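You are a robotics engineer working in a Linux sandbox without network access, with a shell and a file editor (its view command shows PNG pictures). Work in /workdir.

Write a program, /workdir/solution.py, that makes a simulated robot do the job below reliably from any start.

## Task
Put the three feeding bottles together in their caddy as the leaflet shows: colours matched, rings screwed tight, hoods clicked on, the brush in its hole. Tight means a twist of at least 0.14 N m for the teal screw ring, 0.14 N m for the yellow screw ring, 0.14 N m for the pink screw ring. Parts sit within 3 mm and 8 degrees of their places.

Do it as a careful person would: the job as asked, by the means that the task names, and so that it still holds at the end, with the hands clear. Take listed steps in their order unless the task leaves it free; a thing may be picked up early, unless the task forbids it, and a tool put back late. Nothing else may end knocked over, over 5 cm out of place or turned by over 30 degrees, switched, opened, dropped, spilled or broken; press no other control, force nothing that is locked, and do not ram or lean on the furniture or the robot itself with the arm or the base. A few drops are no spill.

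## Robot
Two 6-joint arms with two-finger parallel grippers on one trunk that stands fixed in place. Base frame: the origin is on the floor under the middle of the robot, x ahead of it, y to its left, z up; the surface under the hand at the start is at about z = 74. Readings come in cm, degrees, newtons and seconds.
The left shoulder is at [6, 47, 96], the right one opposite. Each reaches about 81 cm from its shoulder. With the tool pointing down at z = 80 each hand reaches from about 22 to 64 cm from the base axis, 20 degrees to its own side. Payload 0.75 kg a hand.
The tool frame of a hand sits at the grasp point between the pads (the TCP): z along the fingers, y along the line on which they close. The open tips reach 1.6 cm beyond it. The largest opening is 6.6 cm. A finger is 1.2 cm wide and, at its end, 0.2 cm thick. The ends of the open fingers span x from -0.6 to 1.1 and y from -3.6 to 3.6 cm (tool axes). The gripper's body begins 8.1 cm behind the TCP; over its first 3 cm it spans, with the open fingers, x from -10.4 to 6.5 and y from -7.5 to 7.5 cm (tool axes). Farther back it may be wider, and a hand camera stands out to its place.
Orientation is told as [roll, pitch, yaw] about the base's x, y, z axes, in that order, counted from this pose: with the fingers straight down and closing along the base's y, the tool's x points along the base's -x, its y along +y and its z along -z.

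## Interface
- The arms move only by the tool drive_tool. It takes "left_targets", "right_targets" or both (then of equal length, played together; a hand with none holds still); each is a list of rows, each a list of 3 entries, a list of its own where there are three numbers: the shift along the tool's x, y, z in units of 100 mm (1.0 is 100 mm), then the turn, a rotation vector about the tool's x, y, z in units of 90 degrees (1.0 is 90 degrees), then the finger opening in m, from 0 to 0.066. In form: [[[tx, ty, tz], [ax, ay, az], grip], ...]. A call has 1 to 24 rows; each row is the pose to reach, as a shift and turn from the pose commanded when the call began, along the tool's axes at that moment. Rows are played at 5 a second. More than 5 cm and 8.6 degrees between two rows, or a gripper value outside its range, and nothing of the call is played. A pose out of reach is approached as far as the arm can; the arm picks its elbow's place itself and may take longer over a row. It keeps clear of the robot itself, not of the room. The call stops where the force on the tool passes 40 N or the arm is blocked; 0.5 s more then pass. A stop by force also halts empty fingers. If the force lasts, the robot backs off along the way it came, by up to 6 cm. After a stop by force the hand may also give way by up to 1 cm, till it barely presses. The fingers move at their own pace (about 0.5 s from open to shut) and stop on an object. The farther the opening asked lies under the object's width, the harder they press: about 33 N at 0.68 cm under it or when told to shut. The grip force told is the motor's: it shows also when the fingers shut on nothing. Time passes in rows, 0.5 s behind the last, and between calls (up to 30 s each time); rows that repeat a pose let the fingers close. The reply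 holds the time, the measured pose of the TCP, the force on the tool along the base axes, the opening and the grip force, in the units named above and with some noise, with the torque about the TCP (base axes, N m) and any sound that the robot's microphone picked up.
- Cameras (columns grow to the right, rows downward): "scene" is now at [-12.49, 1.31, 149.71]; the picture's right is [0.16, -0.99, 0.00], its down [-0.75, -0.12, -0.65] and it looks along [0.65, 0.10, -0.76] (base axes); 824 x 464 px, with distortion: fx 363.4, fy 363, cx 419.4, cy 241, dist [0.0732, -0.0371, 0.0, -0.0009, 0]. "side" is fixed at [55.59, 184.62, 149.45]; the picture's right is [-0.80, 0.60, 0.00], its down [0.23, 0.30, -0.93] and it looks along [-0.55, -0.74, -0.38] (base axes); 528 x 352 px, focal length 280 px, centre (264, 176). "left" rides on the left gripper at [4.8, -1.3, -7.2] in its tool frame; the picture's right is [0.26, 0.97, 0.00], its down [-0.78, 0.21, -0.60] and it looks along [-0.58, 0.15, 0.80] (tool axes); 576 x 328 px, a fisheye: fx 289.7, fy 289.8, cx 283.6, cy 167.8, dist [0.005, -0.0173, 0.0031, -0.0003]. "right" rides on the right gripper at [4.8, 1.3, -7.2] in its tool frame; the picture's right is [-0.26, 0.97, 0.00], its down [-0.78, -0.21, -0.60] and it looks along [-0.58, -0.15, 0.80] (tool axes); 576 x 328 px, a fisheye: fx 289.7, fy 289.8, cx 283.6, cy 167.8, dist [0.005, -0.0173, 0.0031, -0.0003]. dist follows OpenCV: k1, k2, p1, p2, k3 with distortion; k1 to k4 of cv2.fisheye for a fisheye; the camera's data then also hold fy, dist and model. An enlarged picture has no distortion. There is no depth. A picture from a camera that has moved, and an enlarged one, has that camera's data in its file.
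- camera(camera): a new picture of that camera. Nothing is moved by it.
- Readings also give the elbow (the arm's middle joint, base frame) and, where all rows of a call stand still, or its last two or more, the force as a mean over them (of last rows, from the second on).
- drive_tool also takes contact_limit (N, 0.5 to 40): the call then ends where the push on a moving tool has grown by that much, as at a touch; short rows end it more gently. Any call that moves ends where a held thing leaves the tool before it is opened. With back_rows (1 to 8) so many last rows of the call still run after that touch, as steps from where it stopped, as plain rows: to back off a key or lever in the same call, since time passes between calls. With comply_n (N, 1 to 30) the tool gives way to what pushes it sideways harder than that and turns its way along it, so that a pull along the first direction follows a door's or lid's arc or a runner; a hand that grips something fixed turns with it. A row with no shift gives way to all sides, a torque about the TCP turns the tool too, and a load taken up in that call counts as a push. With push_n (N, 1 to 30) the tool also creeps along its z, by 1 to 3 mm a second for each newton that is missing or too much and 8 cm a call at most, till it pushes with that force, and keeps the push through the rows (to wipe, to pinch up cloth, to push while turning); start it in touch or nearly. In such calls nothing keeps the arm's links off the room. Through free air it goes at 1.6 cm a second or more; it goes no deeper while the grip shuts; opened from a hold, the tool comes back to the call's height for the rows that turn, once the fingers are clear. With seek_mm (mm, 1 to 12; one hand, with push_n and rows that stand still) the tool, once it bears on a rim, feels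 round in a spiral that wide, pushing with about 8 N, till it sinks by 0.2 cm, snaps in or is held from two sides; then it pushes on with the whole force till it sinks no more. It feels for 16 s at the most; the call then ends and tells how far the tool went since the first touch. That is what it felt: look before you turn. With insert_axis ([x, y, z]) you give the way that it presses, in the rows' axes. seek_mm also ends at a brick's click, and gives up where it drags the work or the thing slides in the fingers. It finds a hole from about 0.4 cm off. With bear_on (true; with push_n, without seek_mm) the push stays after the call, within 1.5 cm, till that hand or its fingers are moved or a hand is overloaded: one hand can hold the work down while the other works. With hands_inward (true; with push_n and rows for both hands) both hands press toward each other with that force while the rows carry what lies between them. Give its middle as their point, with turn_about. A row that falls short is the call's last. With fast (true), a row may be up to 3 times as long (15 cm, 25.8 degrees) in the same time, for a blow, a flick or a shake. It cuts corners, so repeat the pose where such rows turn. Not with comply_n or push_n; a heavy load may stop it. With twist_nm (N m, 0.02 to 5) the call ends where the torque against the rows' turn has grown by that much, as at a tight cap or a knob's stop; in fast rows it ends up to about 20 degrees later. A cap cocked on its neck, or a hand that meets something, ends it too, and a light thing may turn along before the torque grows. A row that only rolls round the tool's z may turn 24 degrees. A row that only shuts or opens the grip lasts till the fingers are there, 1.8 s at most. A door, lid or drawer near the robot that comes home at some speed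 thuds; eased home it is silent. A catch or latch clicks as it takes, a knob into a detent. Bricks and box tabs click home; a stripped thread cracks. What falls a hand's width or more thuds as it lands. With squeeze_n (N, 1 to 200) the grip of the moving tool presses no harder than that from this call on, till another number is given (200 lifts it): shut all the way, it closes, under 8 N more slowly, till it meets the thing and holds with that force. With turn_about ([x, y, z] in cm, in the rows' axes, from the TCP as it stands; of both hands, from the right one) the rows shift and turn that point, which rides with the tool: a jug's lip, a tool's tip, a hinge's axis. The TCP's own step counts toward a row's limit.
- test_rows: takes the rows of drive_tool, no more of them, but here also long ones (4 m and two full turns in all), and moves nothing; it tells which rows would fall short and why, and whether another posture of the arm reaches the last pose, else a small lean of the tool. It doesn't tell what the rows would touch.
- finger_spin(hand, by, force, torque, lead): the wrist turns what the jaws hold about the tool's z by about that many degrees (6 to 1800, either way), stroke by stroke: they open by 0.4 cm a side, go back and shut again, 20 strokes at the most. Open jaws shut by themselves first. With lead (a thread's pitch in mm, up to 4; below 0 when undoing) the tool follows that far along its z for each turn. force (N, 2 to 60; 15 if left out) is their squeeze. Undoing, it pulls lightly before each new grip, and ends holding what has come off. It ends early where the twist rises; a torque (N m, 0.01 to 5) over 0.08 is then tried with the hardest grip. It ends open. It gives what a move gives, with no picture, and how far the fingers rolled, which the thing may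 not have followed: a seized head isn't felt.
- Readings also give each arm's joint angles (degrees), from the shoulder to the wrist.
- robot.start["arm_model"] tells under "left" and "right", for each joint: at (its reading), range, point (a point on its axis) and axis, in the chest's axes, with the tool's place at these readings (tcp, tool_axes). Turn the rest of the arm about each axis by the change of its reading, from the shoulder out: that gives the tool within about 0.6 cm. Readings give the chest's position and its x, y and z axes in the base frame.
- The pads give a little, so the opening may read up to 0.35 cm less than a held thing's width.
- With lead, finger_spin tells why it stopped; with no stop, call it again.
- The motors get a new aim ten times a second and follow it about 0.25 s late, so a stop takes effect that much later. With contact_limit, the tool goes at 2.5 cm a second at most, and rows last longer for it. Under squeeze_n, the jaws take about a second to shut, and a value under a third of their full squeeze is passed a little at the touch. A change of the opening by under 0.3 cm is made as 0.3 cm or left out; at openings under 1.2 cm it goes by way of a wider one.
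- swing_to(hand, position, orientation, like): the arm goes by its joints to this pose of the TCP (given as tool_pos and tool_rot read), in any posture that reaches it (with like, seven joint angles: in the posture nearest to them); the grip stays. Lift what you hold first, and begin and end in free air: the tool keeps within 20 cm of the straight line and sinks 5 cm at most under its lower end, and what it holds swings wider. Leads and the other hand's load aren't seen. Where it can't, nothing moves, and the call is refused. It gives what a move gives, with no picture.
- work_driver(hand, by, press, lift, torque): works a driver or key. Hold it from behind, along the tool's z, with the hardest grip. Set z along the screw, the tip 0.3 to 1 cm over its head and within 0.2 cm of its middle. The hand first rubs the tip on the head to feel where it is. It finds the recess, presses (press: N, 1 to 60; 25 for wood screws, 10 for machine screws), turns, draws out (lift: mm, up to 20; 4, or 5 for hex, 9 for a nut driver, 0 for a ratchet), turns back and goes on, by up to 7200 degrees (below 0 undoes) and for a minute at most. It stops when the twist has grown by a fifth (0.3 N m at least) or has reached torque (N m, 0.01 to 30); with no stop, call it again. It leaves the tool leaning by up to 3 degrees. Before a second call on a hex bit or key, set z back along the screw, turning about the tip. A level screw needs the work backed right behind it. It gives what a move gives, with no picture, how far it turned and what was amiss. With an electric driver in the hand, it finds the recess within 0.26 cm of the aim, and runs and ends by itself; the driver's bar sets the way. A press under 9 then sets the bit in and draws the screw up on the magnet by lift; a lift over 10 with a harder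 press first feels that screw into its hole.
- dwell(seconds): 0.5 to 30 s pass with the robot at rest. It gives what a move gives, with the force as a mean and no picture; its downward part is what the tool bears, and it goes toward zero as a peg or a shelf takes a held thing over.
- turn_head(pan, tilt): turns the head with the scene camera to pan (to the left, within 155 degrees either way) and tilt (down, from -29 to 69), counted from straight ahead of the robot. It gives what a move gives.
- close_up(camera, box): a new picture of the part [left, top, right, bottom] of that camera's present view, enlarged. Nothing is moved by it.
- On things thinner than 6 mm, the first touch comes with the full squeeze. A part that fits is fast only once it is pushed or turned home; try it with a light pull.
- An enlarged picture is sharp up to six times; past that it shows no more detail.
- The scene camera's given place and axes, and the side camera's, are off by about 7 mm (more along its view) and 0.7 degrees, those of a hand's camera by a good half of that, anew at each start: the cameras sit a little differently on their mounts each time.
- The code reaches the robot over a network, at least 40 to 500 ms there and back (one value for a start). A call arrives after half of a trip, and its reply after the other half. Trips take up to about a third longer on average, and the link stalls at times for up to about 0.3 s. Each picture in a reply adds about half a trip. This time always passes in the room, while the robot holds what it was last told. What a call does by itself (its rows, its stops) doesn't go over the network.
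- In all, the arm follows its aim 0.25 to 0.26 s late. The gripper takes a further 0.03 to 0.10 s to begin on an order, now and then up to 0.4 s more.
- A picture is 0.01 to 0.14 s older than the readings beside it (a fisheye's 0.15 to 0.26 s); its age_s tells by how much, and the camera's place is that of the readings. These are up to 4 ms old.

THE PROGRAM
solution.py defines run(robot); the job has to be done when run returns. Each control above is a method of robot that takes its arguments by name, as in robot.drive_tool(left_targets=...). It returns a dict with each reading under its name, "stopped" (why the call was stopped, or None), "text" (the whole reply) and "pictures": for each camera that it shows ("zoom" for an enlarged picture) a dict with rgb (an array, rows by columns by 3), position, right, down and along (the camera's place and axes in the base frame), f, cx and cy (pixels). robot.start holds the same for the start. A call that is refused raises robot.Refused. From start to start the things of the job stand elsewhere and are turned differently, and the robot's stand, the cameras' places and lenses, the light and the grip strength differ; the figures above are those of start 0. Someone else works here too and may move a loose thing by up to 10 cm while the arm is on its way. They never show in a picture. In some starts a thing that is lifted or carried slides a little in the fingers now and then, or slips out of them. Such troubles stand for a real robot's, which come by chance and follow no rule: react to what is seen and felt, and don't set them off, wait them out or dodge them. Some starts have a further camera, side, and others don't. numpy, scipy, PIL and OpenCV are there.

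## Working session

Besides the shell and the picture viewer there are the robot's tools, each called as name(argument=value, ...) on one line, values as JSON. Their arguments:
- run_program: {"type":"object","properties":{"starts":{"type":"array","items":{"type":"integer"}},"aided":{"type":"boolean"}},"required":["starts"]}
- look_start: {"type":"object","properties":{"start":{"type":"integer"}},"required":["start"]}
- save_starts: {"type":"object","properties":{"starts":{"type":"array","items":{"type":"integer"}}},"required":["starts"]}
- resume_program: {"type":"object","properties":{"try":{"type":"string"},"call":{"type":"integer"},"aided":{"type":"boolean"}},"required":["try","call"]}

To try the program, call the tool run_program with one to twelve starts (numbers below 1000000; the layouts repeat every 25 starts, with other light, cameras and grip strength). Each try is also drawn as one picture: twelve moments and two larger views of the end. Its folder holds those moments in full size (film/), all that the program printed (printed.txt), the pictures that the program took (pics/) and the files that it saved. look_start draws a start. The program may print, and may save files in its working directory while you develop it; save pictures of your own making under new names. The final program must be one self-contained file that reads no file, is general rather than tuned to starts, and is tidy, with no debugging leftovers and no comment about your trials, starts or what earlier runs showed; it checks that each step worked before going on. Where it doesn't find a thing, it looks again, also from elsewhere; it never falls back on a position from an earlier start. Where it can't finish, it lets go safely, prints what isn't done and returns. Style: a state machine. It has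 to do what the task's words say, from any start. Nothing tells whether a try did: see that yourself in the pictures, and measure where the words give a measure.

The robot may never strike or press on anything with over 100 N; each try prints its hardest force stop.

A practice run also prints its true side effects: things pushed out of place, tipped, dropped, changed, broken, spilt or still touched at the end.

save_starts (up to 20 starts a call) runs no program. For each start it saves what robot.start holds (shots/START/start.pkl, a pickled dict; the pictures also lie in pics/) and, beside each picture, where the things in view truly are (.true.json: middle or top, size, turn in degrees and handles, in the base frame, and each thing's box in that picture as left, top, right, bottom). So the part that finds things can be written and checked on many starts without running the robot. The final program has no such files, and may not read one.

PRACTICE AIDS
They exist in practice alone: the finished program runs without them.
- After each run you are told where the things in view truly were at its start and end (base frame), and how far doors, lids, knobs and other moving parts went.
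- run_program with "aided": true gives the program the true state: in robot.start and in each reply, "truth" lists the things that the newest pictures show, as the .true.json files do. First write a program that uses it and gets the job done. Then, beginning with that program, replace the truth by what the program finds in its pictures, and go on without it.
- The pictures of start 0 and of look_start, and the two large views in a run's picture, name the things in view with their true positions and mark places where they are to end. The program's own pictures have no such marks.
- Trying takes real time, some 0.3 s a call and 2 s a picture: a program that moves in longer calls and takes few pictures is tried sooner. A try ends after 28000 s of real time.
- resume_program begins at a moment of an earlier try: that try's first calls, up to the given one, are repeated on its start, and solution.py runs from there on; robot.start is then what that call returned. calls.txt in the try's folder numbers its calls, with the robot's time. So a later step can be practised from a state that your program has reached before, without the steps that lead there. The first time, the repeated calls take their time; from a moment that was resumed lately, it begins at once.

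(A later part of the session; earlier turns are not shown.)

run_program(starts=[0])

```text
start 0: the program ran to its end; ended at 6 s after 13 calls; force stops 0; side effects: none; picture: runs/003_start0/film.png
truly, at the start (base frame, cm): teal feeding bottle middle [40.5, 35.3, 80.4], turned 12.0 degrees; vent tube middle [32.1, 26.1, 76.3], turned -54.0 degrees; bottle teat middle [27.5, 2.9, 77.0], turned 100.0 degrees; yellow feeding bottle middle [57.8, 29.1, 80.4], turned -167.0 degrees; vent tube middle [56.0, 38.3, 77.7], turned -57.0 degrees; bottle teat middle [33.8, 34.8, 77.0], turned -97.0 degrees; pink feeding bottle middle [46.3, 20.1, 80.4], turned 60.0 degrees; vent tube middle [59.6, 8.9, 75.7], turned 51.0 degrees; bottle teat middle [39.0, -1.7, 77.0], turned 107.0 degrees; teat brush middle [33.5, -13.0, 80.9], turned -90.0 degrees; teal screw ring middle [49.7, -21.0, 76.3], turned 115.0 degrees; teal teat hood middle [42.5, -31.8, 77.1], turned -55.0 degrees; yellow screw ring middle [28.1, -20.2, 76.3], turned 105.0 degrees; yellow teat hood middle [49.4, -41.9, 76.1], turned 116.0 degrees; pink screw ring middle [39.6, -23.1, 76.3], turned -112.0 degrees; pink teat hood middle [56.7, -32.9, 77.1], turned 59.0 degrees
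truly, at the end (base frame, cm): teal feeding bottle middle [40.5, 35.3, 80.4], turned 12.0 degrees; vent tube middle [32.1, 26.1, 76.3], turned -54.0 degrees; bottle teat middle [27.5, 2.9, 77.0], turned 100.0 degrees; yellow feeding bottle middle [57.8, 29.1, 80.4], turned -167.0 degrees; vent tube middle [56.0, 38.3, 77.7], turned -57.0 degrees; bottle teat middle [33.8, 34.8, 77.0], turned -97.0 degrees; pink feeding bottle middle [46.3, 20.1, 80.4], turned 60.0 degrees; vent tube middle [59.6, 8.9, 75.7], turned 51.0 degrees; bottle teat middle [39.0, -1.7, 77.0], turned 107.0 degrees; teat brush middle [33.5, -13.0, 80.9], turned -90.0 degrees; teal screw ring middle [49.7, -21.0, 76.3], turned 115.0 degrees; teal teat hood middle [42.5, -31.8, 77.1], turned -55.0 degrees; yellow screw ring middle [28.1, -20.2, 76.3], turned 105.0 degrees; yellow teat hood middle [49.4, -41.9, 76.1], turned 116.0 degrees; pink screw ring middle [39.6, -23.1, 76.3], turned -112.0 degrees; pink teat hood middle [56.7, -32.9, 77.1], turned 59.0 degrees
 'rgb': (460, 824, 3)}
e zoom {'position': array([-12.49,   1.31, 149.71]), 'right': array([ 0.1569, -0.9876,  0.    ]), 'down': array([-0.7468, -0.1186, -0.6544]), 'along': array([ 0.6463,  0.1027, -0.7562]), 'f': 2397.7, 'cx': 260.0, 'cy': 598.4, 'age_s': 0.076, 'rgb': (460, 824, 3)}
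f zoom {'position': array([-12.49,   1.31, 149.71]), 'right': array([ 0.1569, -0.9876,  0.    ]), 'down': array([-0.7468, -0.1186, -0.6544]), 'along': array([ 0.6463,  0.1027, -0.7562]), 'f': 2392.1, 'cx': -260.6, 'cy': 596.5, 'age_s': 0.09, 'rgb': (460, 824, 3)}
g zoom {'position': array([-12.49,   1.31, 149.71]), 'right': array([ 0.1569, -0.9876,  0.    ]), 'down': array([-0.7468, -0.1186, -0.6544]), 'along': array([ 0.6463,  0.1027, -0.7562]), 'f': 2091.2, 'cx': 151.4, 'cy': 178.2, 'age_s': 0.093, 'rgb': (460, 824, 3)}
h zoom {'position': array([-12.49,   1.31, 149.71]), 'right': array([ 0.1569, -0.9876,  0.    ]), 'down': array([-0.7468, -0.1186, -0.6544]), 'along': array([ 0.6463,  0.1027, -0.7562]), 'f': 1196.1, 'cx': 605.4, 'cy': 233.1, 'age_s': 0.083, 'rgb': (460, 824, 3)}
i zoom {'position': array([-12.49,   1.31, 149.71]), 'right': array([ 0.1569, -0.9876,  0.    ]), 'down': array([-0.7468, -0.1186, -0.6544]), 'along': array([ 0.6463,  0.1027, -0.7562]), 'f': 1294.5, 'cx': -149.6, 'cy': 74.5, 'age_s': 0.074, 'rgb': (460, 824, 3)}
time: 6.1
left_tool_pos: [30.21, 49.91, 107.53]
left_tool_rot: [-0.1, 0.8, -0.1]
left_contact_force: [5.5, 0.3, 1.5]
left_mean force: [5.13, 0.33, 1.41]
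left_torque: [-0.04, -0.2, -0.01]
left_finger_gap: 6.59
left_grasp_force: 0.0
left_joint angles: [-6.8, -21.2, 0.0, 108.6, 0.0, 93.5, -6.9]
left_elbow: [0.69, 46.41, 126.12]
right_tool_pos: [30.09, -44.93, 107.64]
right_tool_rot: [-0.1, 1.1, 0.1]
right_contact_force: [4.3, 0.7, 2.3]
right_mean force: [4.63, 0.63, 3.01]
right_torque: [-0.09, 0.14, 0.01]
right_finger_gap: 6.59
right_grasp_force: 0.1
right_joint angles: [4.9, -21.4, 0.0, 108.5, 0.0, 94.0, 4.7]
right_elbow: [0.6, -47.51, 126.11]
right joints allow a turn about the tool's z of: [170.0, -180.0]
chest position: [-0.01, -0.0, 96.01]
chest axes: [[1.0, 0.0, 0.0], [0.0, 1.0, 0.0], [0.0, 0.0, 1.0]]
head pan, tilt: [9.0, 49.1] []
j zoom {'position': array([ 25.38, -43.59, 114.94]), 'right': array([ 0.2541,  0.9672, -0.0043]), 'down': array([ 0.7876, -0.2044,  0.5815]), 'along': array([ 0.5615, -0.151 , -0.8136]), 'f': 1598.7, 'cx': 483.5, 'cy': 392.0, 'age_s': 0.187, 'rgb': (576, 576, 3)}
5.52 times; it has an f, cx and cy of its own
```

```bash
cd /workdir; ls -R runs/003_start0 | head -70; cat runs/003_start0/calls.txt; ls
```

```text
runs/003_start0:
a_scene.png
b_zoom.png
c_zoom.png
calls.txt
d_zoom.png
e_zoom.png
f_zoom.png
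film
film.png
g_zoom.png
h_zoom.png
i_zoom.png
j_zoom.png
pics
printed.txt
solution.py

runs/003_start0/film:
00_0s.png
01_0s.png
02_0s.png
03_4s.png
04_4s.png
05_4s.png
06_4s.png
07_4s.png
08_4s.png
09_6s.png
10_6s.png
11_6s.png

runs/003_start0/pics:
000_left.json
000_left.png
000_right.json
000_right.png
000_scene.json
000_scene.png
000_side.json
000_side.png
003_scene.json
003_scene.png
004_zoom.json
004_zoom.png
005_zoom.json
005_zoom.png
006_zoom.json
006_zoom.png
007_zoom.json
007_zoom.png
008_zoom.json
008_zoom.png
009_zoom.json
009_zoom.png
010_zoom.json
010_zoom.png
011_zoom.json
011_zoom.png
013_zoom.json
013_zoom.png
1 1.9 s swing_to
2 3.6 s swing_to
3 3.7 s camera
4 3.9 s close_up
5 4.1 s close_up
6 4.3 s close_up
7 4.5 s close_up
8 4.6 s close_up
9 4.8 s close_up
10 5.0 s close_up
11 5.2 s close_up
12 6.1 s drive_tool
13 6.2 s close_up
pics
runs
shots
solution.py
start0
tmp
```

View /workdir/runs/003_start0/b_zoom.png

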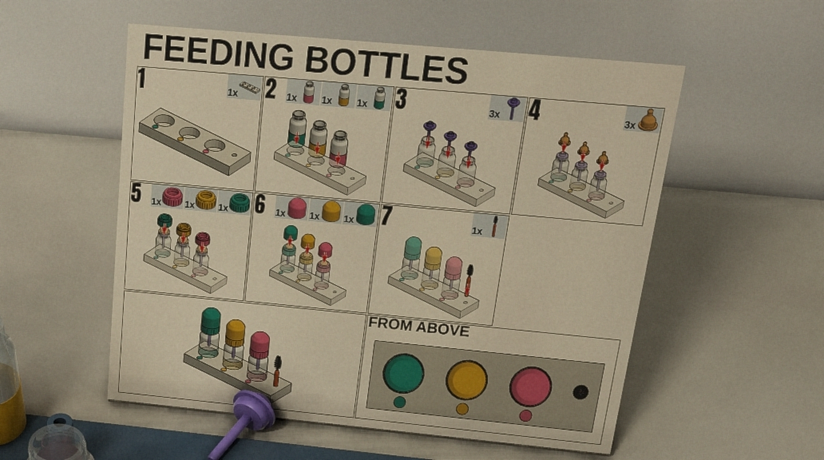

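```bash
cd /workdir/runs/003_start0; python3 -c "
import cv2,numpy as np
r=lambda n:cv2.imread(n+'_zoom.png')
cv2.imwrite('../../tmp/a.png',np.vstack([np.hstack([r('c'),r('d')]),np.hstack([r('e'),r('f')])]))
cv2.imwrite('../../tmp/b.png',np.vstack([np.hstack([r('g'),r('h')]),np.hstack([r('i'),cv2.resize(cv2.imread('a_scene.png'),(824,460))])]))
"
```

```text
(no output)
```

View /workdir/tmp/a.png

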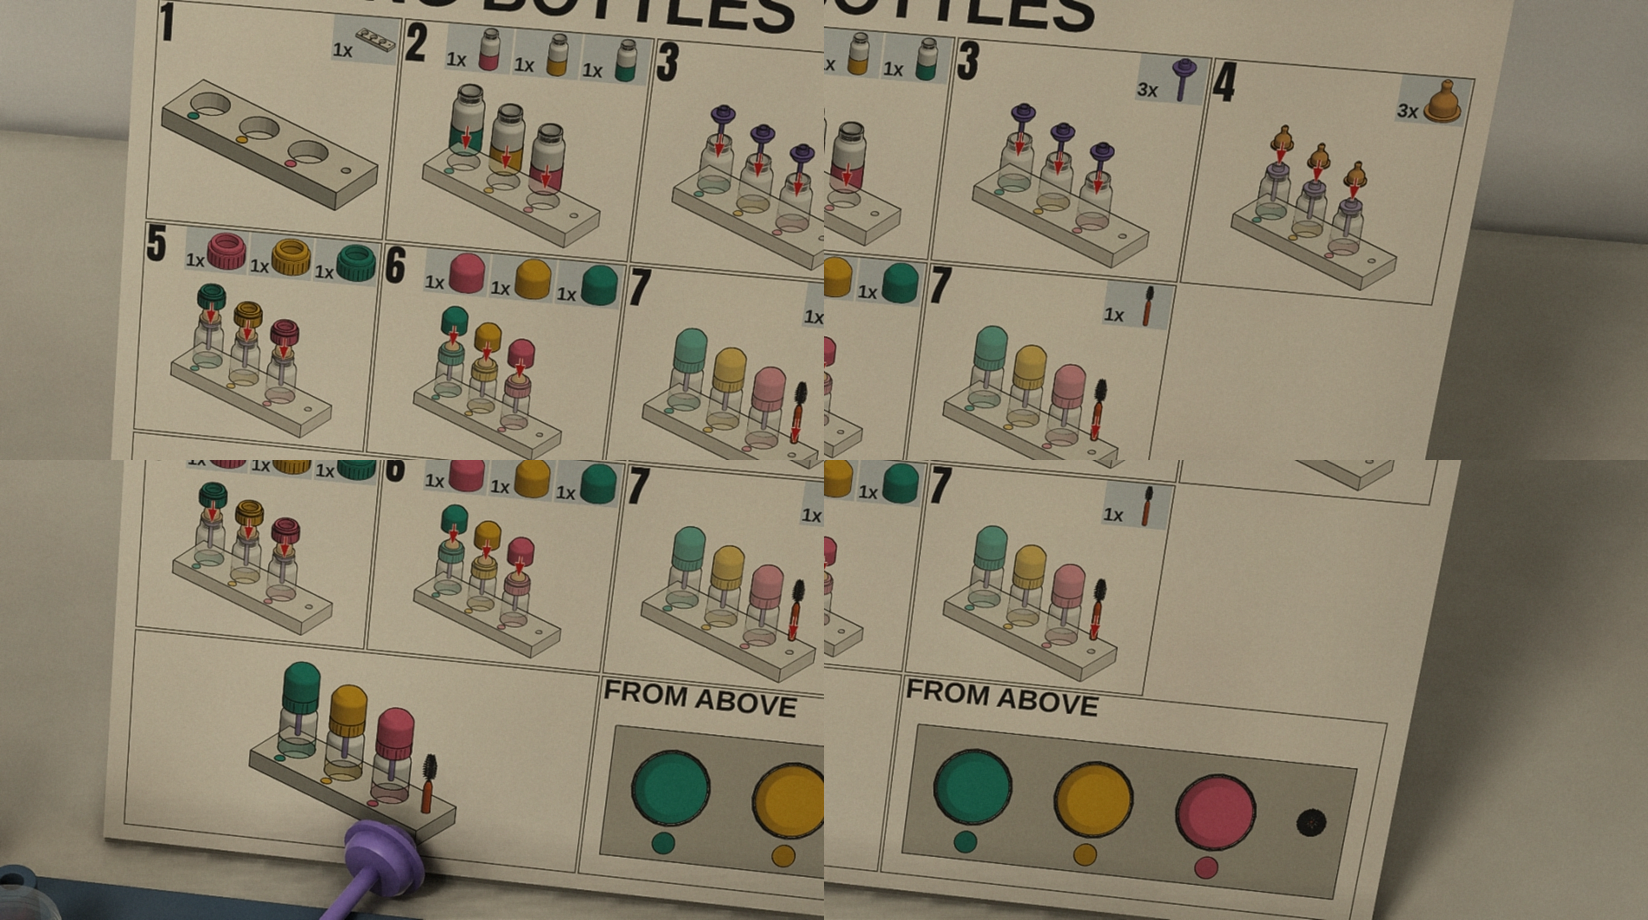

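View /workdir/tmp/b.png

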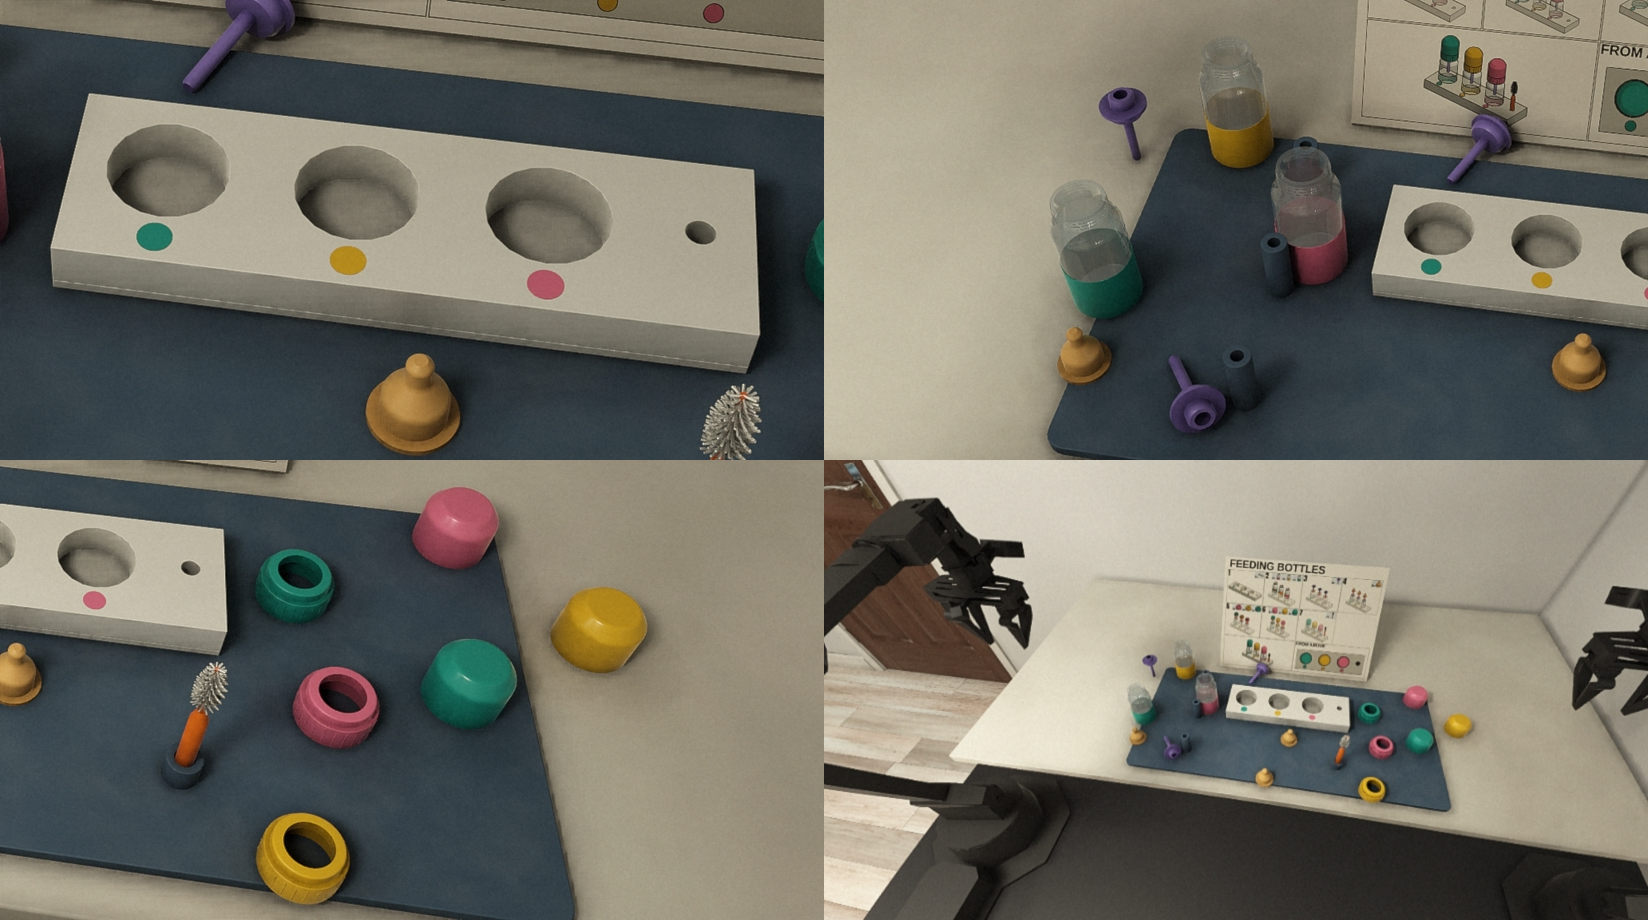

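```bash
cd /workdir; cat > tmp/mont2.py <<'E'
import pickle,cv2,numpy as np,json
rows=[]
for i in (1,2,3,5,9,13,18,23):
    s=pickle.load(open(f'shots/{i}/start.pkl','rb'))
    for c in('left','right'):
        im=s['pictures'][c]['rgb'][:,:,::-1].copy()
        cv2.putText(im,f'{i}{c[0]}',(10,30),0,1,(0,0,255),2)
        rows.append(cv2.resize(im,(432,246),interpolation=cv2.INTER_AREA))
cv2.imwrite('tmp/a.png',np.vstack([np.hstack(rows[j:j+4]) for j in range(0,16,4)]))
for i in range(25):
    s=pickle.load(open(f'shots/{i}/start.pkl','rb'))
    p=s['pictures']['left'];q=s['pictures']['right']
    if i<4: print(p['f'],p['cx'],p['cy'],p['dist'],q['f'],q['cx'],q['dist'])
E
python3 tmp/mont2.py; which gcc g++ cc clang; python3 -c "import numba" ; python3 -c "import mujoco"; python3 -c "import torch"; python3 -c "import sklearn"; python3 -c "import matplotlib"; pip list 2>/dev/null
```

```text
289.7 283.6 167.8 [ 0.005  -0.0173  0.0031 -0.0003] 289.7 283.6 [ 0.005  -0.0173  0.0031 -0.0003]
289.7 283.6 167.8 [ 0.005  -0.0173  0.0031 -0.0003] 289.7 283.6 [ 0.005  -0.0173  0.0031 -0.0003]
289.7 283.6 167.8 [ 0.005  -0.0173  0.0031 -0.0003] 289.7 283.6 [ 0.005  -0.0173  0.0031 -0.0003]
289.7 283.6 167.8 [ 0.005  -0.0173  0.0031 -0.0003] 289.7 283.6 [ 0.005  -0.0173  0.0031 -0.0003]which: no gcc in (/usr/local/sbin:/usr/local/bin:/usr/sbin:/usr/bin:/sbin:/bin)
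which: no g++ in (/usr/local/sbin:/usr/local/bin:/usr/sbin:/usr/bin:/sbin:/bin)
which: no cc in (/usr/local/sbin:/usr/local/bin:/usr/sbin:/usr/bin:/sbin:/bin)
which: no clang in (/usr/local/sbin:/usr/local/bin:/usr/sbin:/usr/bin:/sbin:/bin)
Traceback (most recent call last):
  File "<string>", line 1, in <module>
    import numba
ModuleNotFoundError: No module named 'numba'
Traceback (most recent call last):
  File "<string>", line 1, in <module>
    import torch
ModuleNotFoundError: No module named 'torch'
Traceback (most recent call last):
  File "<string>", line 1, in <module>
    import sklearn
ModuleNotFoundError: No module named 'sklearn'
Traceback (most recent call last):
  File "<string>", line 1, in <module>
    import matplotlib
ModuleNotFoundError: No module named 'matplotlib'
```

View /workdir/tmp/a.png

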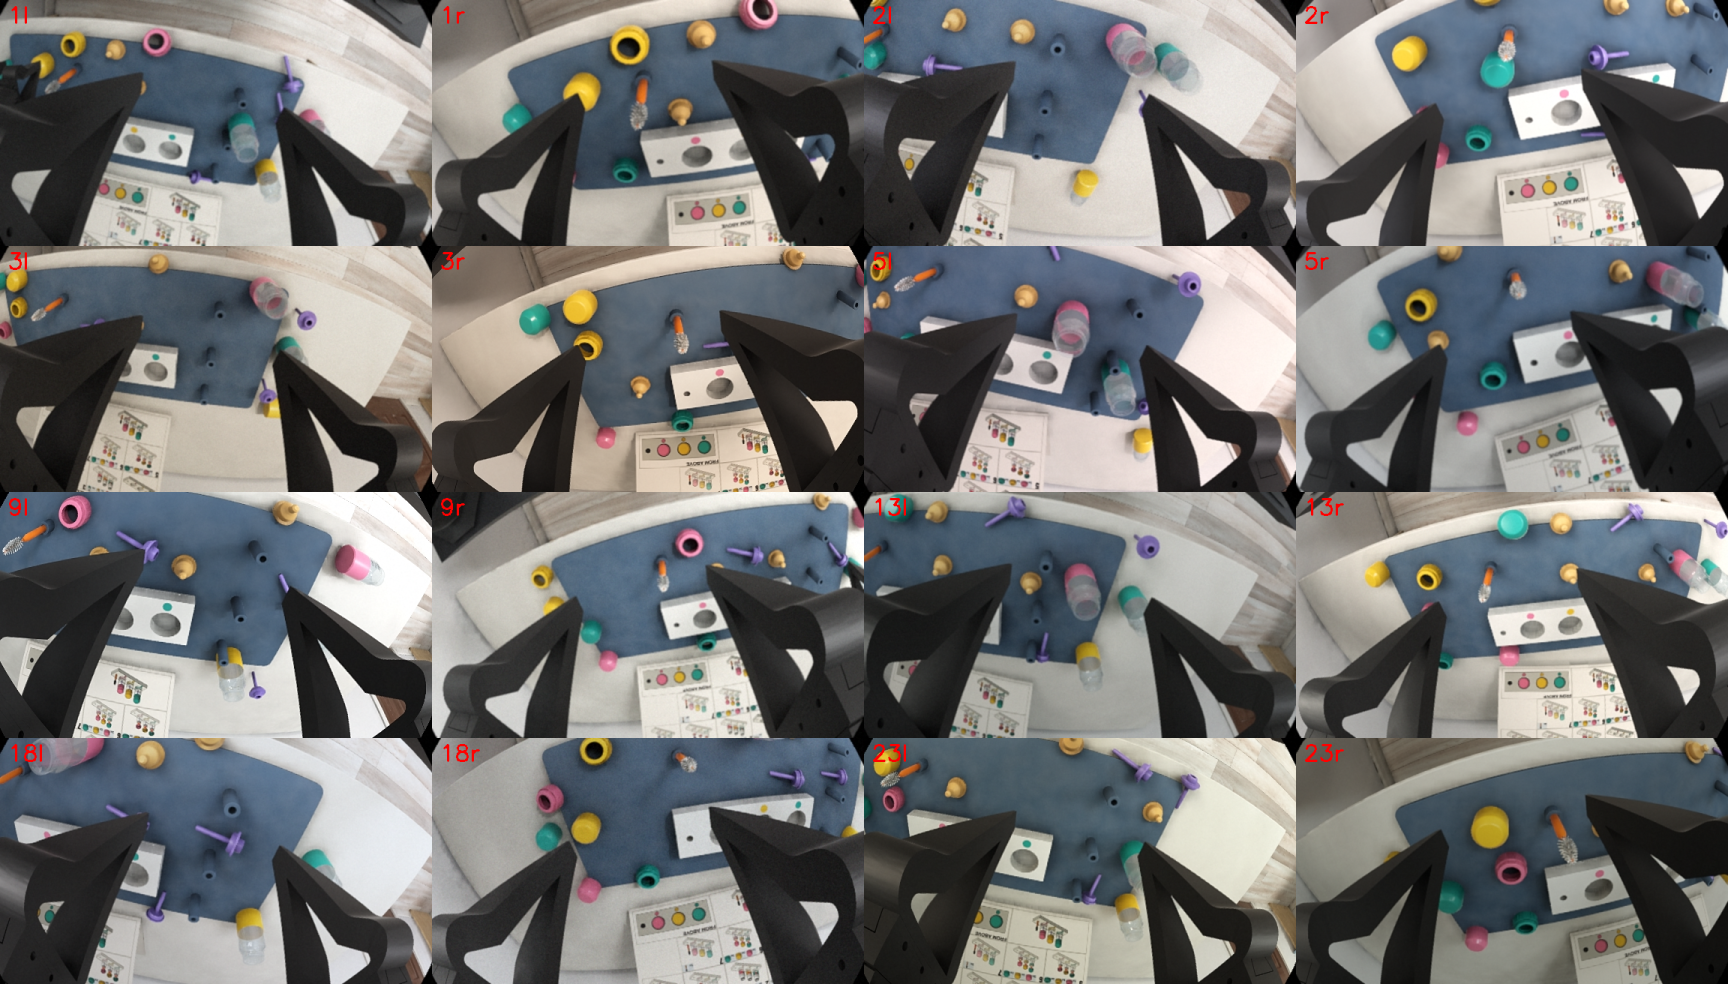

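```bash
cd /workdir; cat > solution.py <<'E'
import numpy as np, cv2, pickle, time
from scipy.spatial.transform import Rotation as Rot
R0=np.diag([-1.,1,-1])
def rpy2R(r): return Rot.from_euler('xyz',r,degrees=True).as_matrix()@R0
def R2rpy(R): return Rot.from_matrix(R@R0).as_euler('xyz',degrees=True)
def ori(az,tilt,roll=0,lean=0):
    return Rot.from_euler('z',az,degrees=True).as_matrix()@Rot.from_euler('y',-tilt,degrees=True).as_matrix()@Rot.from_euler('x',lean,degrees=True).as_matrix()@R0@Rot.from_euler('z',roll,degrees=True).as_matrix()
def proj(p,X):
    d=np.asarray(X)-p['position']; x,y,z=d@p['right'],d@p['down'],d@p['along']
    r=np.hypot(x,y); th=np.arctan2(r,z); k=p['dist']
    td=th*(1+k[0]*th**2+k[1]*th**4+k[2]*th**6+k[3]*th**8)
    return np.stack([p['cx']+p['f']*td*x/r,p['cy']+p['fy']*td*y/r],-1)
def run(robot):
    log=[]
    rng=np.random.default_rng(1)
    C=np.array([47.5,-1,78.]) if 'head pan, tilt' in robot.start else np.array([53.,0,78.])
    for h,s in(('left',1),('right',-1)):
        robot.swing_to(hand=h,position=[30,s*47,108],orientation=[0,0,0])
    for h,s in(('left',1),('right',-1)):
        p=np.array([30,s*47,108.]);R=R0.copy()
        n=0
        while n<22:
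            az=-s*rng.uniform(10,80);tilt=rng.uniform(0,45);roll=rng.uniform(-30,30);lean=rng.uniform(-15,15)
            R2=ori(az,tilt,roll,lean)
            cam=np.array([4.8,-s*1.3,-7.2]); view=np.array([-0.3,s*0.09,0.95])
            p2=C-R2@(cam+view*rng.uniform(28,38))
            W=p2-20*R2[:,2]
            if np.linalg.norm(W-[6,s*47,96])>58 or np.linalg.norm(W-[6,s*47,96])<25 or p2[2]<94 or p2[0]>56: continue
            n+=1
            d=R.T@(p2-p); rv=Rot.from_matrix(R.T@R2).as_rotvec(degrees=True)
            k=int(max(np.linalg.norm(d)/2.5,np.linalg.norm(rv)/6,2))+1
            rows=[[list(d*(i+1)/k/10),list(rv*(i+1)/k/90),0.066] for i in range(k)]
            t=time.time()
            r=robot.drive_tool(**{h+'_targets':rows})
            p,R=p2,R2
            r2=robot.dwell(seconds=1.0)
            t1=time.time()
            c=robot.camera(camera=h)
            t2=time.time()
            pic=c['pictures'][h]
            uv=proj(pic,C+np.array([[a,b,0] for a in(-6,6) for b in(-17,17)]))
            box=[int(max(0,uv[:,0].min()-15)),int(max(0,uv[:,1].min()-15)),int(min(576,uv[:,0].max()+15)),int(min(328,uv[:,1].max()+15))]
            z=robot.close_up(camera=h,box=box)
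            t3=time.time()
            e=lambda r:(np.round(np.array(r[h+'_tool_pos'])-p,2),np.round(Rot.from_matrix(rpy2R(r[h+'_tool_rot'])@R.T).as_rotvec(degrees=True),1))
            print(h,n,p.round(1),*e(r),*e(r2),r2[h+'_contact_force'],r['stopped'],box,z['pictures']['zoom']['rgb'].shape,round(z['pictures']['zoom']['f']),round(t1-t,2),round(t2-t1,2),round(t3-t2,2))
            log.append(dict(h=h,p=p,R=R,r={k:v for k,v in r2.items() if k!='pictures'},pic=pic,zoom=z['pictures']['zoom']))
        robot.swing_to(hand=h,position=[30,s*47,108],orientation=[0,0,0])
    pickle.dump(dict(log=log,model=robot.start['arm_model']),open('log.pkl','wb'))
E
```

```text
(no output)
```

run_program(starts=[0,6,15])

```text
start 0: the program ran to its end; ended at 176 s after 180 calls; force stops 0; side effects: none; picture: runs/004_start0/film.png
truly, at the start (base frame, cm): teal feeding bottle middle [40.5, 35.3, 80.4], turned 12.0 degrees; vent tube middle [32.1, 26.1, 76.3], turned -54.0 degrees; bottle teat middle [27.5, 2.9, 77.0], turned 100.0 degrees; yellow feeding bottle middle [57.8, 29.1, 80.4], turned -167.0 degrees; vent tube middle [56.0, 38.3, 77.7], turned -57.0 degrees; bottle teat middle [33.8, 34.8, 77.0], turned -97.0 degrees; pink feeding bottle middle [46.3, 20.1, 80.4], turned 60.0 degrees; vent tube middle [59.6, 8.9, 75.7], turned 51.0 degrees; bottle teat middle [39.0, -1.7, 77.0], turned 107.0 degrees; teat brush middle [33.5, -13.0, 80.9], turned -90.0 degrees; teal screw ring middle [49.7, -21.0, 76.3], turned 115.0 degrees; teal teat hood middle [42.5, -31.8, 77.1], turned -55.0 degrees; yellow screw ring middle [28.1, -20.2, 76.3], turned 105.0 degrees; yellow teat hood middle [49.4, -41.9, 76.1], turned 116.0 degrees; pink screw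 ring middle [39.6, -23.1, 76.3], turned -112.0 degrees; pink teat hood middle [56.7, -32.9, 77.1], turned 59.0 degrees
truly, at the end (base frame, cm): teal feeding bottle middle [40.5, 35.3, 80.4], turned 12.0 degrees; vent tube middle [32.1, 26.1, 76.3], turned -54.0 degrees; bottle teat middle [27.5, 2.9, 77.0], turned 100.0 degrees; yellow feeding bottle middle [57.8, 29.1, 80.4], turned -167.0 degrees; vent tube middle [56.0, 38.3, 77.7], turned -57.0 degrees; bottle teat middle [33.8, 34.8, 77.0], turned -97.0 degrees; pink feeding bottle middle [46.3, 20.1, 80.4], turned 60.0 degrees; vent tube middle [59.6, 8.9, 75.7], turned 51.0 degrees; bottle teat middle [39.0, -1.7, 77.0], turned 107.0 degrees; teat brush middle [33.5, -13.0, 80.9], turned -90.0 degrees; teal screw ring middle [49.7, -21.0, 76.3], turned 115.0 degrees; teal teat hood middle [42.5, -31.8, 77.1], turned -55.0 degrees; yellow screw ring middle [28.1, -20.2, 76.3], turned 105.0 degrees; yellow teat hood middle [49.4, -41.9, 76.1], turned 116.0 degrees; pink screw ring middle [39.6, -23.1, 76.3], turned -112.0 degrees; pink teat hood middle [56.7, -32.9, 77.1], turned 59.0 degrees
 418, 180] (576, 576, 3) 416 2.05 0.85 0.96
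right 9 [38.5 -7.9 96.2] [-0.21 -0.04 -1.62] [-1.7  1.7  0.2] [-0.2  -0.09 -1.63] [-1.7  1.5  0.2] [6.9, 7.5, 0.2] None [91, 0, 426, 200] (576, 576, 3) 374 1.84 1.06 1.12
right 10 [34.2 -6.3 97.3] [ 0.05 -0.02 -1.61] [-1.3  1.2  0.1] [ 0.06 -0.06 -1.6 ] [-1.4  1.1 -0.1] [4.1, 7.9, -0.6] None [101, 21, 453, 148] (576, 576, 3) 369 2.2 1.03 0.91
right 11 [33.4 -5.2 96.6] [-0.18 -0.41 -0.85] [-0.8  0.8  0.1] [-0.16 -0.39 -0.82] [-0.8  0.8  0.1] [-2.3, -7.4, -1.2] None [105, 10, 453, 149] (576, 576, 3) 367 1.53 0.93 0.99
right 12 [33.6 -2.4 95.8] [-0.2  -0.41 -0.9 ] [-1.   0.6  0.1] [-0.18 -0.38 -0.87] [-1.   0.6  0.1] [-3.4, -7.8, -0.4] None [96, 15, 463, 156] (576, 576, 3) 344 1.64 1.2 0.99
right 13 [ 44.3 -21.5  96.9] [-0.44 -0.28 -0.74] [-0.8  0.8 -0.2] [-0.42 -0.23 -0.71] [-0.7  0.9  0.1] [-6.9, -1.6, -1.0] None [149, 0, 345, 159] (576, 576, 3) 702 3.07 0.98 1.09
right 14 [31.5 -4.1 96.5] [-0.34 -0.39 -0.84] [-0.8  0.6  0.3] [-0.27 -0.37 -0.81] [-1.   0.4  0.2] [-2.0, -7.4, -2.6] None [125, 0, 447, 168] (576, 576, 3) 400 2.88 1.04 0.91
right 15 [ 32.7  -7.7 100.2] [ 0.1   0.08 -1.31] [-1.4  0.7 -0.1] [ 0.05  0.09 -1.33] [-1.4  1.  -0.1] [4.3, 8.3, -0.1] None [123, 0, 430, 168] (576, 576, 3) 425 1.52 0.89 0.88
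right 16 [39.7 -6.1 95.9] [-0.23 -0.34 -0.91] [-1.   0.5 -0.1] [-0.21 -0.29 -0.92] [-1.   0.5 -0.1] [-6.6, -6.9, -1.6] None [92, 0, 458, 172] (576, 576, 3) 335 2.05 1.29 0.93
right 17 [ 40.8  -7.  102.4] [-0.16 -0.04 -0.89] [-0.9  0.8 -0.2] [-0.12 -0.03 -0.85] [-0.9  0.8 -0.3] [-8.4, -8.6, -5.1] None [120, 0, 414, 197] (576, 576, 3) 446 1.79 0.88 1.01
right 18 [32.6 -9.7 96.3] [ 0.05 -0.08 -1.2 ] [-1.4  1.3 -0. ] [ 0.04 -0.17 -1.28] [-1.6  1.   0.1] [3.8, 6.3, -0.3] None [112, 0, 425, 173] (576, 576, 3) 413 1.64 0.98 1.07
right 19 [37.6 -4.3 95.9] [-0.21 -0.42 -0.91] [-1.3  0.5  0.2] [-0.21 -0.36 -0.84] [-1.3  0.5  0.1] [-4.6, -8.0, -1.7] None [104, 0, 464, 175] (576, 576, 3) 344 1.92 0.9 0.93
right 20 [ 39.7 -15.1  95.5] [-0.   -0.11 -1.28] [-1.4  1.1  0.1] [-0.1   0.01 -1.24] [-1.   1.3  0.2] [6.7, 5.4, -0.7] None [89, 0, 407, 162] (576, 576, 3) 395 1.83 1.0 1.02
right 21 [37.1 -2.7 98.7] [-0.17 -0.24 -0.94] [-0.8  0.7  0.2] [-0.13 -0.25 -0.9 ] [-0.9  0.6  0.1] [-5.4, -9.4, -2.8] None [106, 12, 460, 154] (576, 576, 3) 360 2.14 1.23 0.98
right 22 [39.8 -5.8 96.6] [-0.03 -0.08 -1.91] [-1.9  1.4 -0.3] [-0.04 -0.09 -1.89] [-1.8  1.4 -0.3] [7.1, 9.9, 0.0] None [105, 0, 415, 223] (576, 576, 3) 415 2.54 1.1 1.07

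start 6: the program ran to its end; ended at 196 s after 180 calls; force stops 0; side effects: none; picture: runs/004_start6/film.png
truly, at the start (base frame, cm): teal feeding bottle middle [48.0, 31.0, 80.4], turned -90.0 degrees; vent tube middle [35.6, 18.6, 76.3], turned -120.0 degrees; bottle teat middle [34.0, 5.9, 77.0], turned 153.0 degrees; yellow feeding bottle middle [61.1, 30.1, 80.4], turned -45.0 degrees; vent tube middle [43.7, 7.4, 76.3], turned 100.0 degrees; bottle teat middle [43.0, 19.3, 77.0], turned -90.0 degrees; pink feeding bottle middle [55.6, 40.8, 79.4], turned -39.0 degrees; vent tube middle [62.8, 10.6, 76.3], turned 164.0 degrees; bottle teat middle [34.7, -2.8, 77.0], turned -180.0 degrees; teat brush middle [38.5, -13.0, 80.9], turned -90.0 degrees; teal screw ring middle [63.5, -17.0, 76.3], turned 87.0 degrees; teal teat hood middle [31.7, -36.0, 76.7], turned -67.0 degrees; yellow screw ring middle [30.6, -21.9, 76.1], turned 164.0 degrees; yellow teat hood middle [45.7, -39.3, 76.1], turned 21.0 degrees; pink screw ring middle [40.8, -22.6, 76.3], turned 101.0 degrees; pink teat hood middle [59.2, -24.8, 77.1], turned 67.0 degrees
truly, at the end (base frame, cm): teal feeding bottle middle [48.0, 31.0, 80.4], turned -90.0 degrees; vent tube middle [35.6, 18.6, 76.3], turned -120.0 degrees; bottle teat middle [34.0, 5.9, 77.0], turned 153.0 degrees; yellow feeding bottle middle [61.1, 30.1, 80.4], turned -45.0 degrees; vent tube middle [43.7, 7.4, 76.3], turned 100.0 degrees; bottle teat middle [43.0, 19.3, 77.0], turned -90.0 degrees; pink feeding bottle middle [55.6, 40.8, 79.4], turned -39.0 degrees; vent tube middle [62.8, 10.6, 76.3], turned 164.0 degrees; bottle teat middle [34.7, -2.8, 77.0], turned -180.0 degrees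; teat brush middle [38.5, -13.0, 80.9], turned -90.0 degrees; teal screw ring middle [63.5, -17.0, 76.3], turned 87.0 degrees; teal teat hood middle [31.7, -36.0, 76.7], turned -67.0 degrees; yellow screw ring middle [30.6, -21.9, 76.1], turned 164.0 degrees; yellow teat hood middle [45.7, -39.3, 76.1], turned 21.0 degrees; pink screw ring middle [40.8, -22.6, 76.3], turned 101.0 degrees; pink teat hood middle [59.2, -24.8, 77.1], turned 67.0 degrees
 447, 170] (576, 576, 3) 401 2.53 1.0 0.91
right 9 [ 38.2  -6.7 100.2] [ 0.17  0.07 -1.69] [-1.6  0.8  0.1] [ 0.12  0.06 -1.71] [-1.6  1.   0.1] [6.6, 8.7, -1.0] None [123, 0, 433, 171] (576, 576, 3) 420 1.6 1.4 1.17
right 10 [45.2 -5.1 95.9] [-0.15 -0.37 -1.  ] [-0.9  0.4 -0.2] [-0.13 -0.31 -0.94] [-0.8  0.5 -0.2] [-8.1, -7.2, -1.5] None [93, 0, 459, 171] (576, 576, 3) 335 1.62 1.0 1.02
right 11 [38.1 -8.7 96.3] [-0.03  0.05 -1.63] [-1.4  1.7  0.1] [-0.06 -0.04 -1.67] [-1.5  1.5  0.1] [5.1, 8.3, -1.1] None [110, 0, 423, 177] (576, 576, 3) 412 1.59 1.56 1.13
right 12 [43.1 -3.3 95.9] [-0.18 -0.27 -1.04] [-1.   0.7  0.2] [-0.16 -0.25 -1.01] [-1.1  0.7  0.1] [-7.5, -9.3, -1.3] None [103, 0, 465, 176] (576, 576, 3) 341 1.76 0.97 0.95
right 13 [ 45.2 -14.1  95.5] [ 0.21 -0.2  -1.66] [-1.4  1.4 -0.1] [ 0.01 -0.19 -1.61] [-1.2  1.6 -0.1] [8.8, 4.8, -0.4] None [94, 0, 412, 165] (576, 576, 3) 398 2.06 1.48 0.98
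right 14 [45.3 -4.8 96.6] [-0.34 -0.07 -1.02] [-0.7  1.   0. ] [-0.27 -0.1  -0.99] [-1.   0.9 -0.1] [-7.7, -9.6, -1.5] None [110, 0, 413, 215] (576, 576, 3) 428 1.92 0.94 1.06
right 15 [ 47.8 -10.8  97.4] [ 0.19 -0.26 -2.1 ] [-1.7  1.7 -0.3] [ 0.11 -0.23 -2.04] [-1.5  1.8 -0.3] [10.6, 8.1, 1.1] None [93, 0, 412, 195] (576, 576, 3) 396 1.5 1.01 1.1
right 16 [ 42.4  -8.7 100.3] [ 0.11  0.01 -1.66] [-1.6  1.6  0.2] [ 0.12 -0.03 -1.65] [-1.6  1.5  0.2] [6.4, 7.2, 0.9] None [119, 1, 436, 156] (576, 576, 3) 408 2.08 0.88 0.96
right 17 [35.7  1.6 98.5] [-0.38  0.05 -1.  ] [-0.9  1.   0.6] [-0.34  0.03 -0.97] [-1.   1.1  0.4] [-4.0, -11.3, -1.8] None [120, 43, 450, 135] (576, 576, 3) 416 1.76 1.0 0.99
right 18 [47.  -8.3 97.4] [-0.   -0.57 -0.92] [-1.   0.4 -0.7] [-0.09 -0.46 -0.94] [-0.9  0.8 -0.3] [-8.4, -7.1, -1.7] None [97, 6, 440, 155] (576, 576, 3) 370 2.79 1.04 0.9
right 19 [39.2  0.4 94.3] [-0.36 -0.13 -1.1 ] [-0.8  1.   0.4] [-0.25 -0.17 -1.02] [-0.9  0.8  0.3] [-5.2, -10.5, -0.8] None [93, 16, 474, 155] (576, 576, 3) 327 2.15 1.01 1.01
right 20 [ 51.8 -11.9  97. ] [-0.09 -0.39 -0.93] [-0.9  1.  -0.5] [-0.08 -0.36 -0.9 ] [-0.9  1.  -0.4] [-11.7, -6.6, -2.8] None [103, 0, 387, 194] (576, 576, 3) 455 4.13 1.02 1.16
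right 21 [44.  -9.1 96.7] [-0.16  0.12 -1.87] [-1.3  1.8  0.3] [-0.12  0.02 -1.83] [-1.5  1.5  0.3] [8.4, 8.0, 0.4] None [123, 0, 376, 203] (576, 576, 3) 527 2.27 0.96 1.0
right 22 [ 35.6 -13.4  94.6] [ 0.14 -0.12 -1.19] [-1.2  1.2 -0.2] [ 0.12 -0.17 -1.22] [-1.4  1.   0. ] [4.7, 5.8, -0.9] None [118, 0, 414, 152] (576, 576, 3) 442 2.48 1.51 0.85

start 15: the program ran to its end; ended at 176 s after 180 calls; force stops 0; side effects: none; picture: runs/004_start15/film.png
truly, at the start (base frame, cm): teal feeding bottle middle [31.9, 33.8, 80.4], turned 157.0 degrees; vent tube middle [41.3, 21.7, 76.3], turned -35.0 degrees; bottle teat middle [33.3, 22.8, 77.0], turned -116.0 degrees; yellow feeding bottle middle [58.7, 26.9, 80.4], turned 82.0 degrees; vent tube middle [42.2, 37.9, 77.7], turned -46.0 degrees; bottle teat middle [47.4, -25.4, 77.0], turned 166.0 degrees; pink feeding bottle middle [39.8, 9.5, 80.4], turned 38.0 degrees; vent tube middle [67.5, 30.2, 77.7], turned 111.0 degrees; bottle teat middle [29.8, -2.5, 76.5], turned -15.0 degrees; teat brush middle [38.5, -13.0, 80.9], turned -90.0 degrees; teal screw ring middle [62.7, -5.4, 76.3], turned 43.0 degrees; teal teat hood middle [35.5, -36.3, 77.1], turned -57.0 degrees; yellow screw ring middle [39.7, -4.6, 76.3], turned 43.0 degrees; yellow teat hood middle [37.3, -25.1, 77.1], turned 0.0 degrees; pink screw ring middle [30.6, -14.1, 76.1], turned -93.0 degrees; pink teat hood middle [59.3, -35.7, 77.1], turned -54.0 degrees
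truly, at the end (base frame, cm): teal feeding bottle middle [31.9, 33.8, 80.4], turned 157.0 degrees; vent tube middle [41.3, 21.7, 76.3], turned -35.0 degrees; bottle teat middle [33.3, 22.8, 77.0], turned -116.0 degrees; yellow feeding bottle middle [58.7, 26.9, 80.4], turned 82.0 degrees; vent tube middle [42.2, 37.9, 77.7], turned -46.0 degrees; bottle teat middle [47.4, -25.4, 77.0], turned 166.0 degrees; pink feeding bottle middle [39.8, 9.5, 80.4], turned 38.0 degrees; vent tube middle [67.5, 30.2, 77.7], turned 111.0 degrees; bottle teat middle [29.8, -2.5, 76.5], turned -15.0 degrees; teat brush middle [38.5, -13.0, 80.9], turned -90.0 degrees; teal screw ring middle [62.7, -5.4, 76.3], turned 43.0 degrees; teal teat hood middle [35.5, -36.3, 77.1], turned -57.0 degrees; yellow screw ring middle [39.7, -4.6, 76.3], turned 43.0 degrees; yellow teat hood middle [37.3, -25.1, 77.1], turned 0.0 degrees; pink screw ring middle [30.6, -14.1, 76.1], turned -93.0 degrees; pink teat hood middle [59.3, -35.7, 77.1], turned -54.0 degrees
, 170] (576, 576, 3) 400 2.33 0.94 0.9
right 9 [ 38.2  -6.7 100.2] [ 0.04  0.08 -1.76] [-1.7  1.  -0.3] [-0.05  0.02 -1.78] [-1.7  1.1 -0.3] [5.7, 8.8, 0.1] None [124, 0, 433, 173] (576, 576, 3) 421 2.12 1.41 0.93
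right 10 [45.2 -5.1 95.9] [-0.25 -0.31 -0.87] [-1.2  0.5 -0.1] [-0.25 -0.18 -0.8 ] [-1.   0.7 -0.2] [-7.8, -8.2, -1.3] None [93, 0, 457, 173] (576, 576, 3) 338 1.64 0.9 0.88
right 11 [38.1 -8.7 96.3] [-0.1  -0.04 -1.58] [-1.3  1.5 -0.1] [-0.11 -0.05 -1.56] [-1.3  1.5 -0.1] [4.9, 6.1, -1.6] None [110, 0, 423, 176] (576, 576, 3) 412 2.16 1.35 0.84
right 12 [43.1 -3.3 95.9] [-0.33 -0.18 -0.94] [-1.   0.7  0.5] [-0.32 -0.13 -0.92] [-0.9  0.7  0.4] [-6.8, -8.7, -1.7] None [102, 0, 461, 176] (576, 576, 3) 345 1.51 0.95 1.01
right 13 [ 45.2 -14.1  95.5] [-0.01 -0.16 -1.73] [-1.6  1.5 -0.2] [-0.08 -0.1  -1.7 ] [-1.3  1.7 -0.3] [9.4, 4.5, -1.5] None [93, 0, 413, 167] (576, 576, 3) 395 1.83 0.96 0.87
right 14 [45.3 -4.8 96.6] [-0.35 -0.19 -0.9 ] [-0.6  0.9  0.2] [-0.24 -0.12 -0.87] [-0.7  0.7  0.2] [-8.1, -9.0, -2.1] None [110, 0, 412, 213] (576, 576, 3) 429 1.76 0.9 0.96
right 15 [ 47.8 -10.8  97.4] [ 0.1  -0.27 -2.06] [-1.9  1.6 -0.3] [ 0.05 -0.25 -2.06] [-1.8  1.7 -0.3] [9.5, 5.5, 0.6] None [92, 0, 412, 197] (576, 576, 3) 394 1.72 0.92 0.96
right 16 [ 42.4  -8.7 100.3] [ 0.09  0.01 -1.9 ] [-1.6  1.6  0.1] [ 0.09 -0.02 -1.88] [-1.6  1.6  0.1] [8.0, 7.0, -0.3] None [118, 3, 437, 158] (576, 576, 3) 407 2.37 0.98 0.95
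right 17 [35.7  1.6 98.5] [-0.4  -0.11 -0.95] [-0.8  0.8  0.7] [-0.31 -0.07 -0.87] [-0.8  0.6  0.6] [-5.2, -11.5, -2.8] None [119, 41, 449, 134] (576, 576, 3) 414 1.62 0.96 0.83
right 18 [47.  -8.3 97.4] [-0.01 -0.41 -0.9 ] [-1.1  0.6 -0.3] [-0.03 -0.34 -0.92] [-1.   0.6 -0.3] [-6.5, -4.7, -0.8] None [95, 5, 440, 154] (576, 576, 3) 366 2.15 1.28 0.89
right 19 [39.2  0.4 94.3] [-0.4  -0.13 -0.89] [-0.8  0.9  0.3] [-0.32 -0.17 -0.82] [-0.9  0.5  0.2] [-4.0, -9.8, -1.5] None [92, 15, 473, 153] (576, 576, 3) 327 1.95 0.85 0.84
right 20 [ 51.8 -11.9  97. ] [-0.17 -0.33 -0.91] [-1.1  0.8 -0.4] [-0.18 -0.31 -0.87] [-1.   0.7 -0.4] [-11.7, -7.4, -2.6] None [103, 0, 386, 195] (576, 576, 3) 456 3.01 1.29 0.93
right 21 [44.  -9.1 96.7] [-0.19  0.03 -1.92] [-1.5  2.   0.3] [-0.16 -0.07 -1.89] [-1.6  1.7  0.2] [7.5, 7.4, -0.7] None [122, 0, 375, 205] (576, 576, 3) 526 1.92 0.94 0.94
right 22 [ 35.6 -13.4  94.6] [ 0.05 -0.18 -1.23] [-1.3  1.3 -0.4] [ 0.05 -0.26 -1.25] [-1.5  0.9 -0.1] [5.2, 5.3, -1.2] None [118, 0, 415, 153] (576, 576, 3) 440 2.34 0.92 1.0
```

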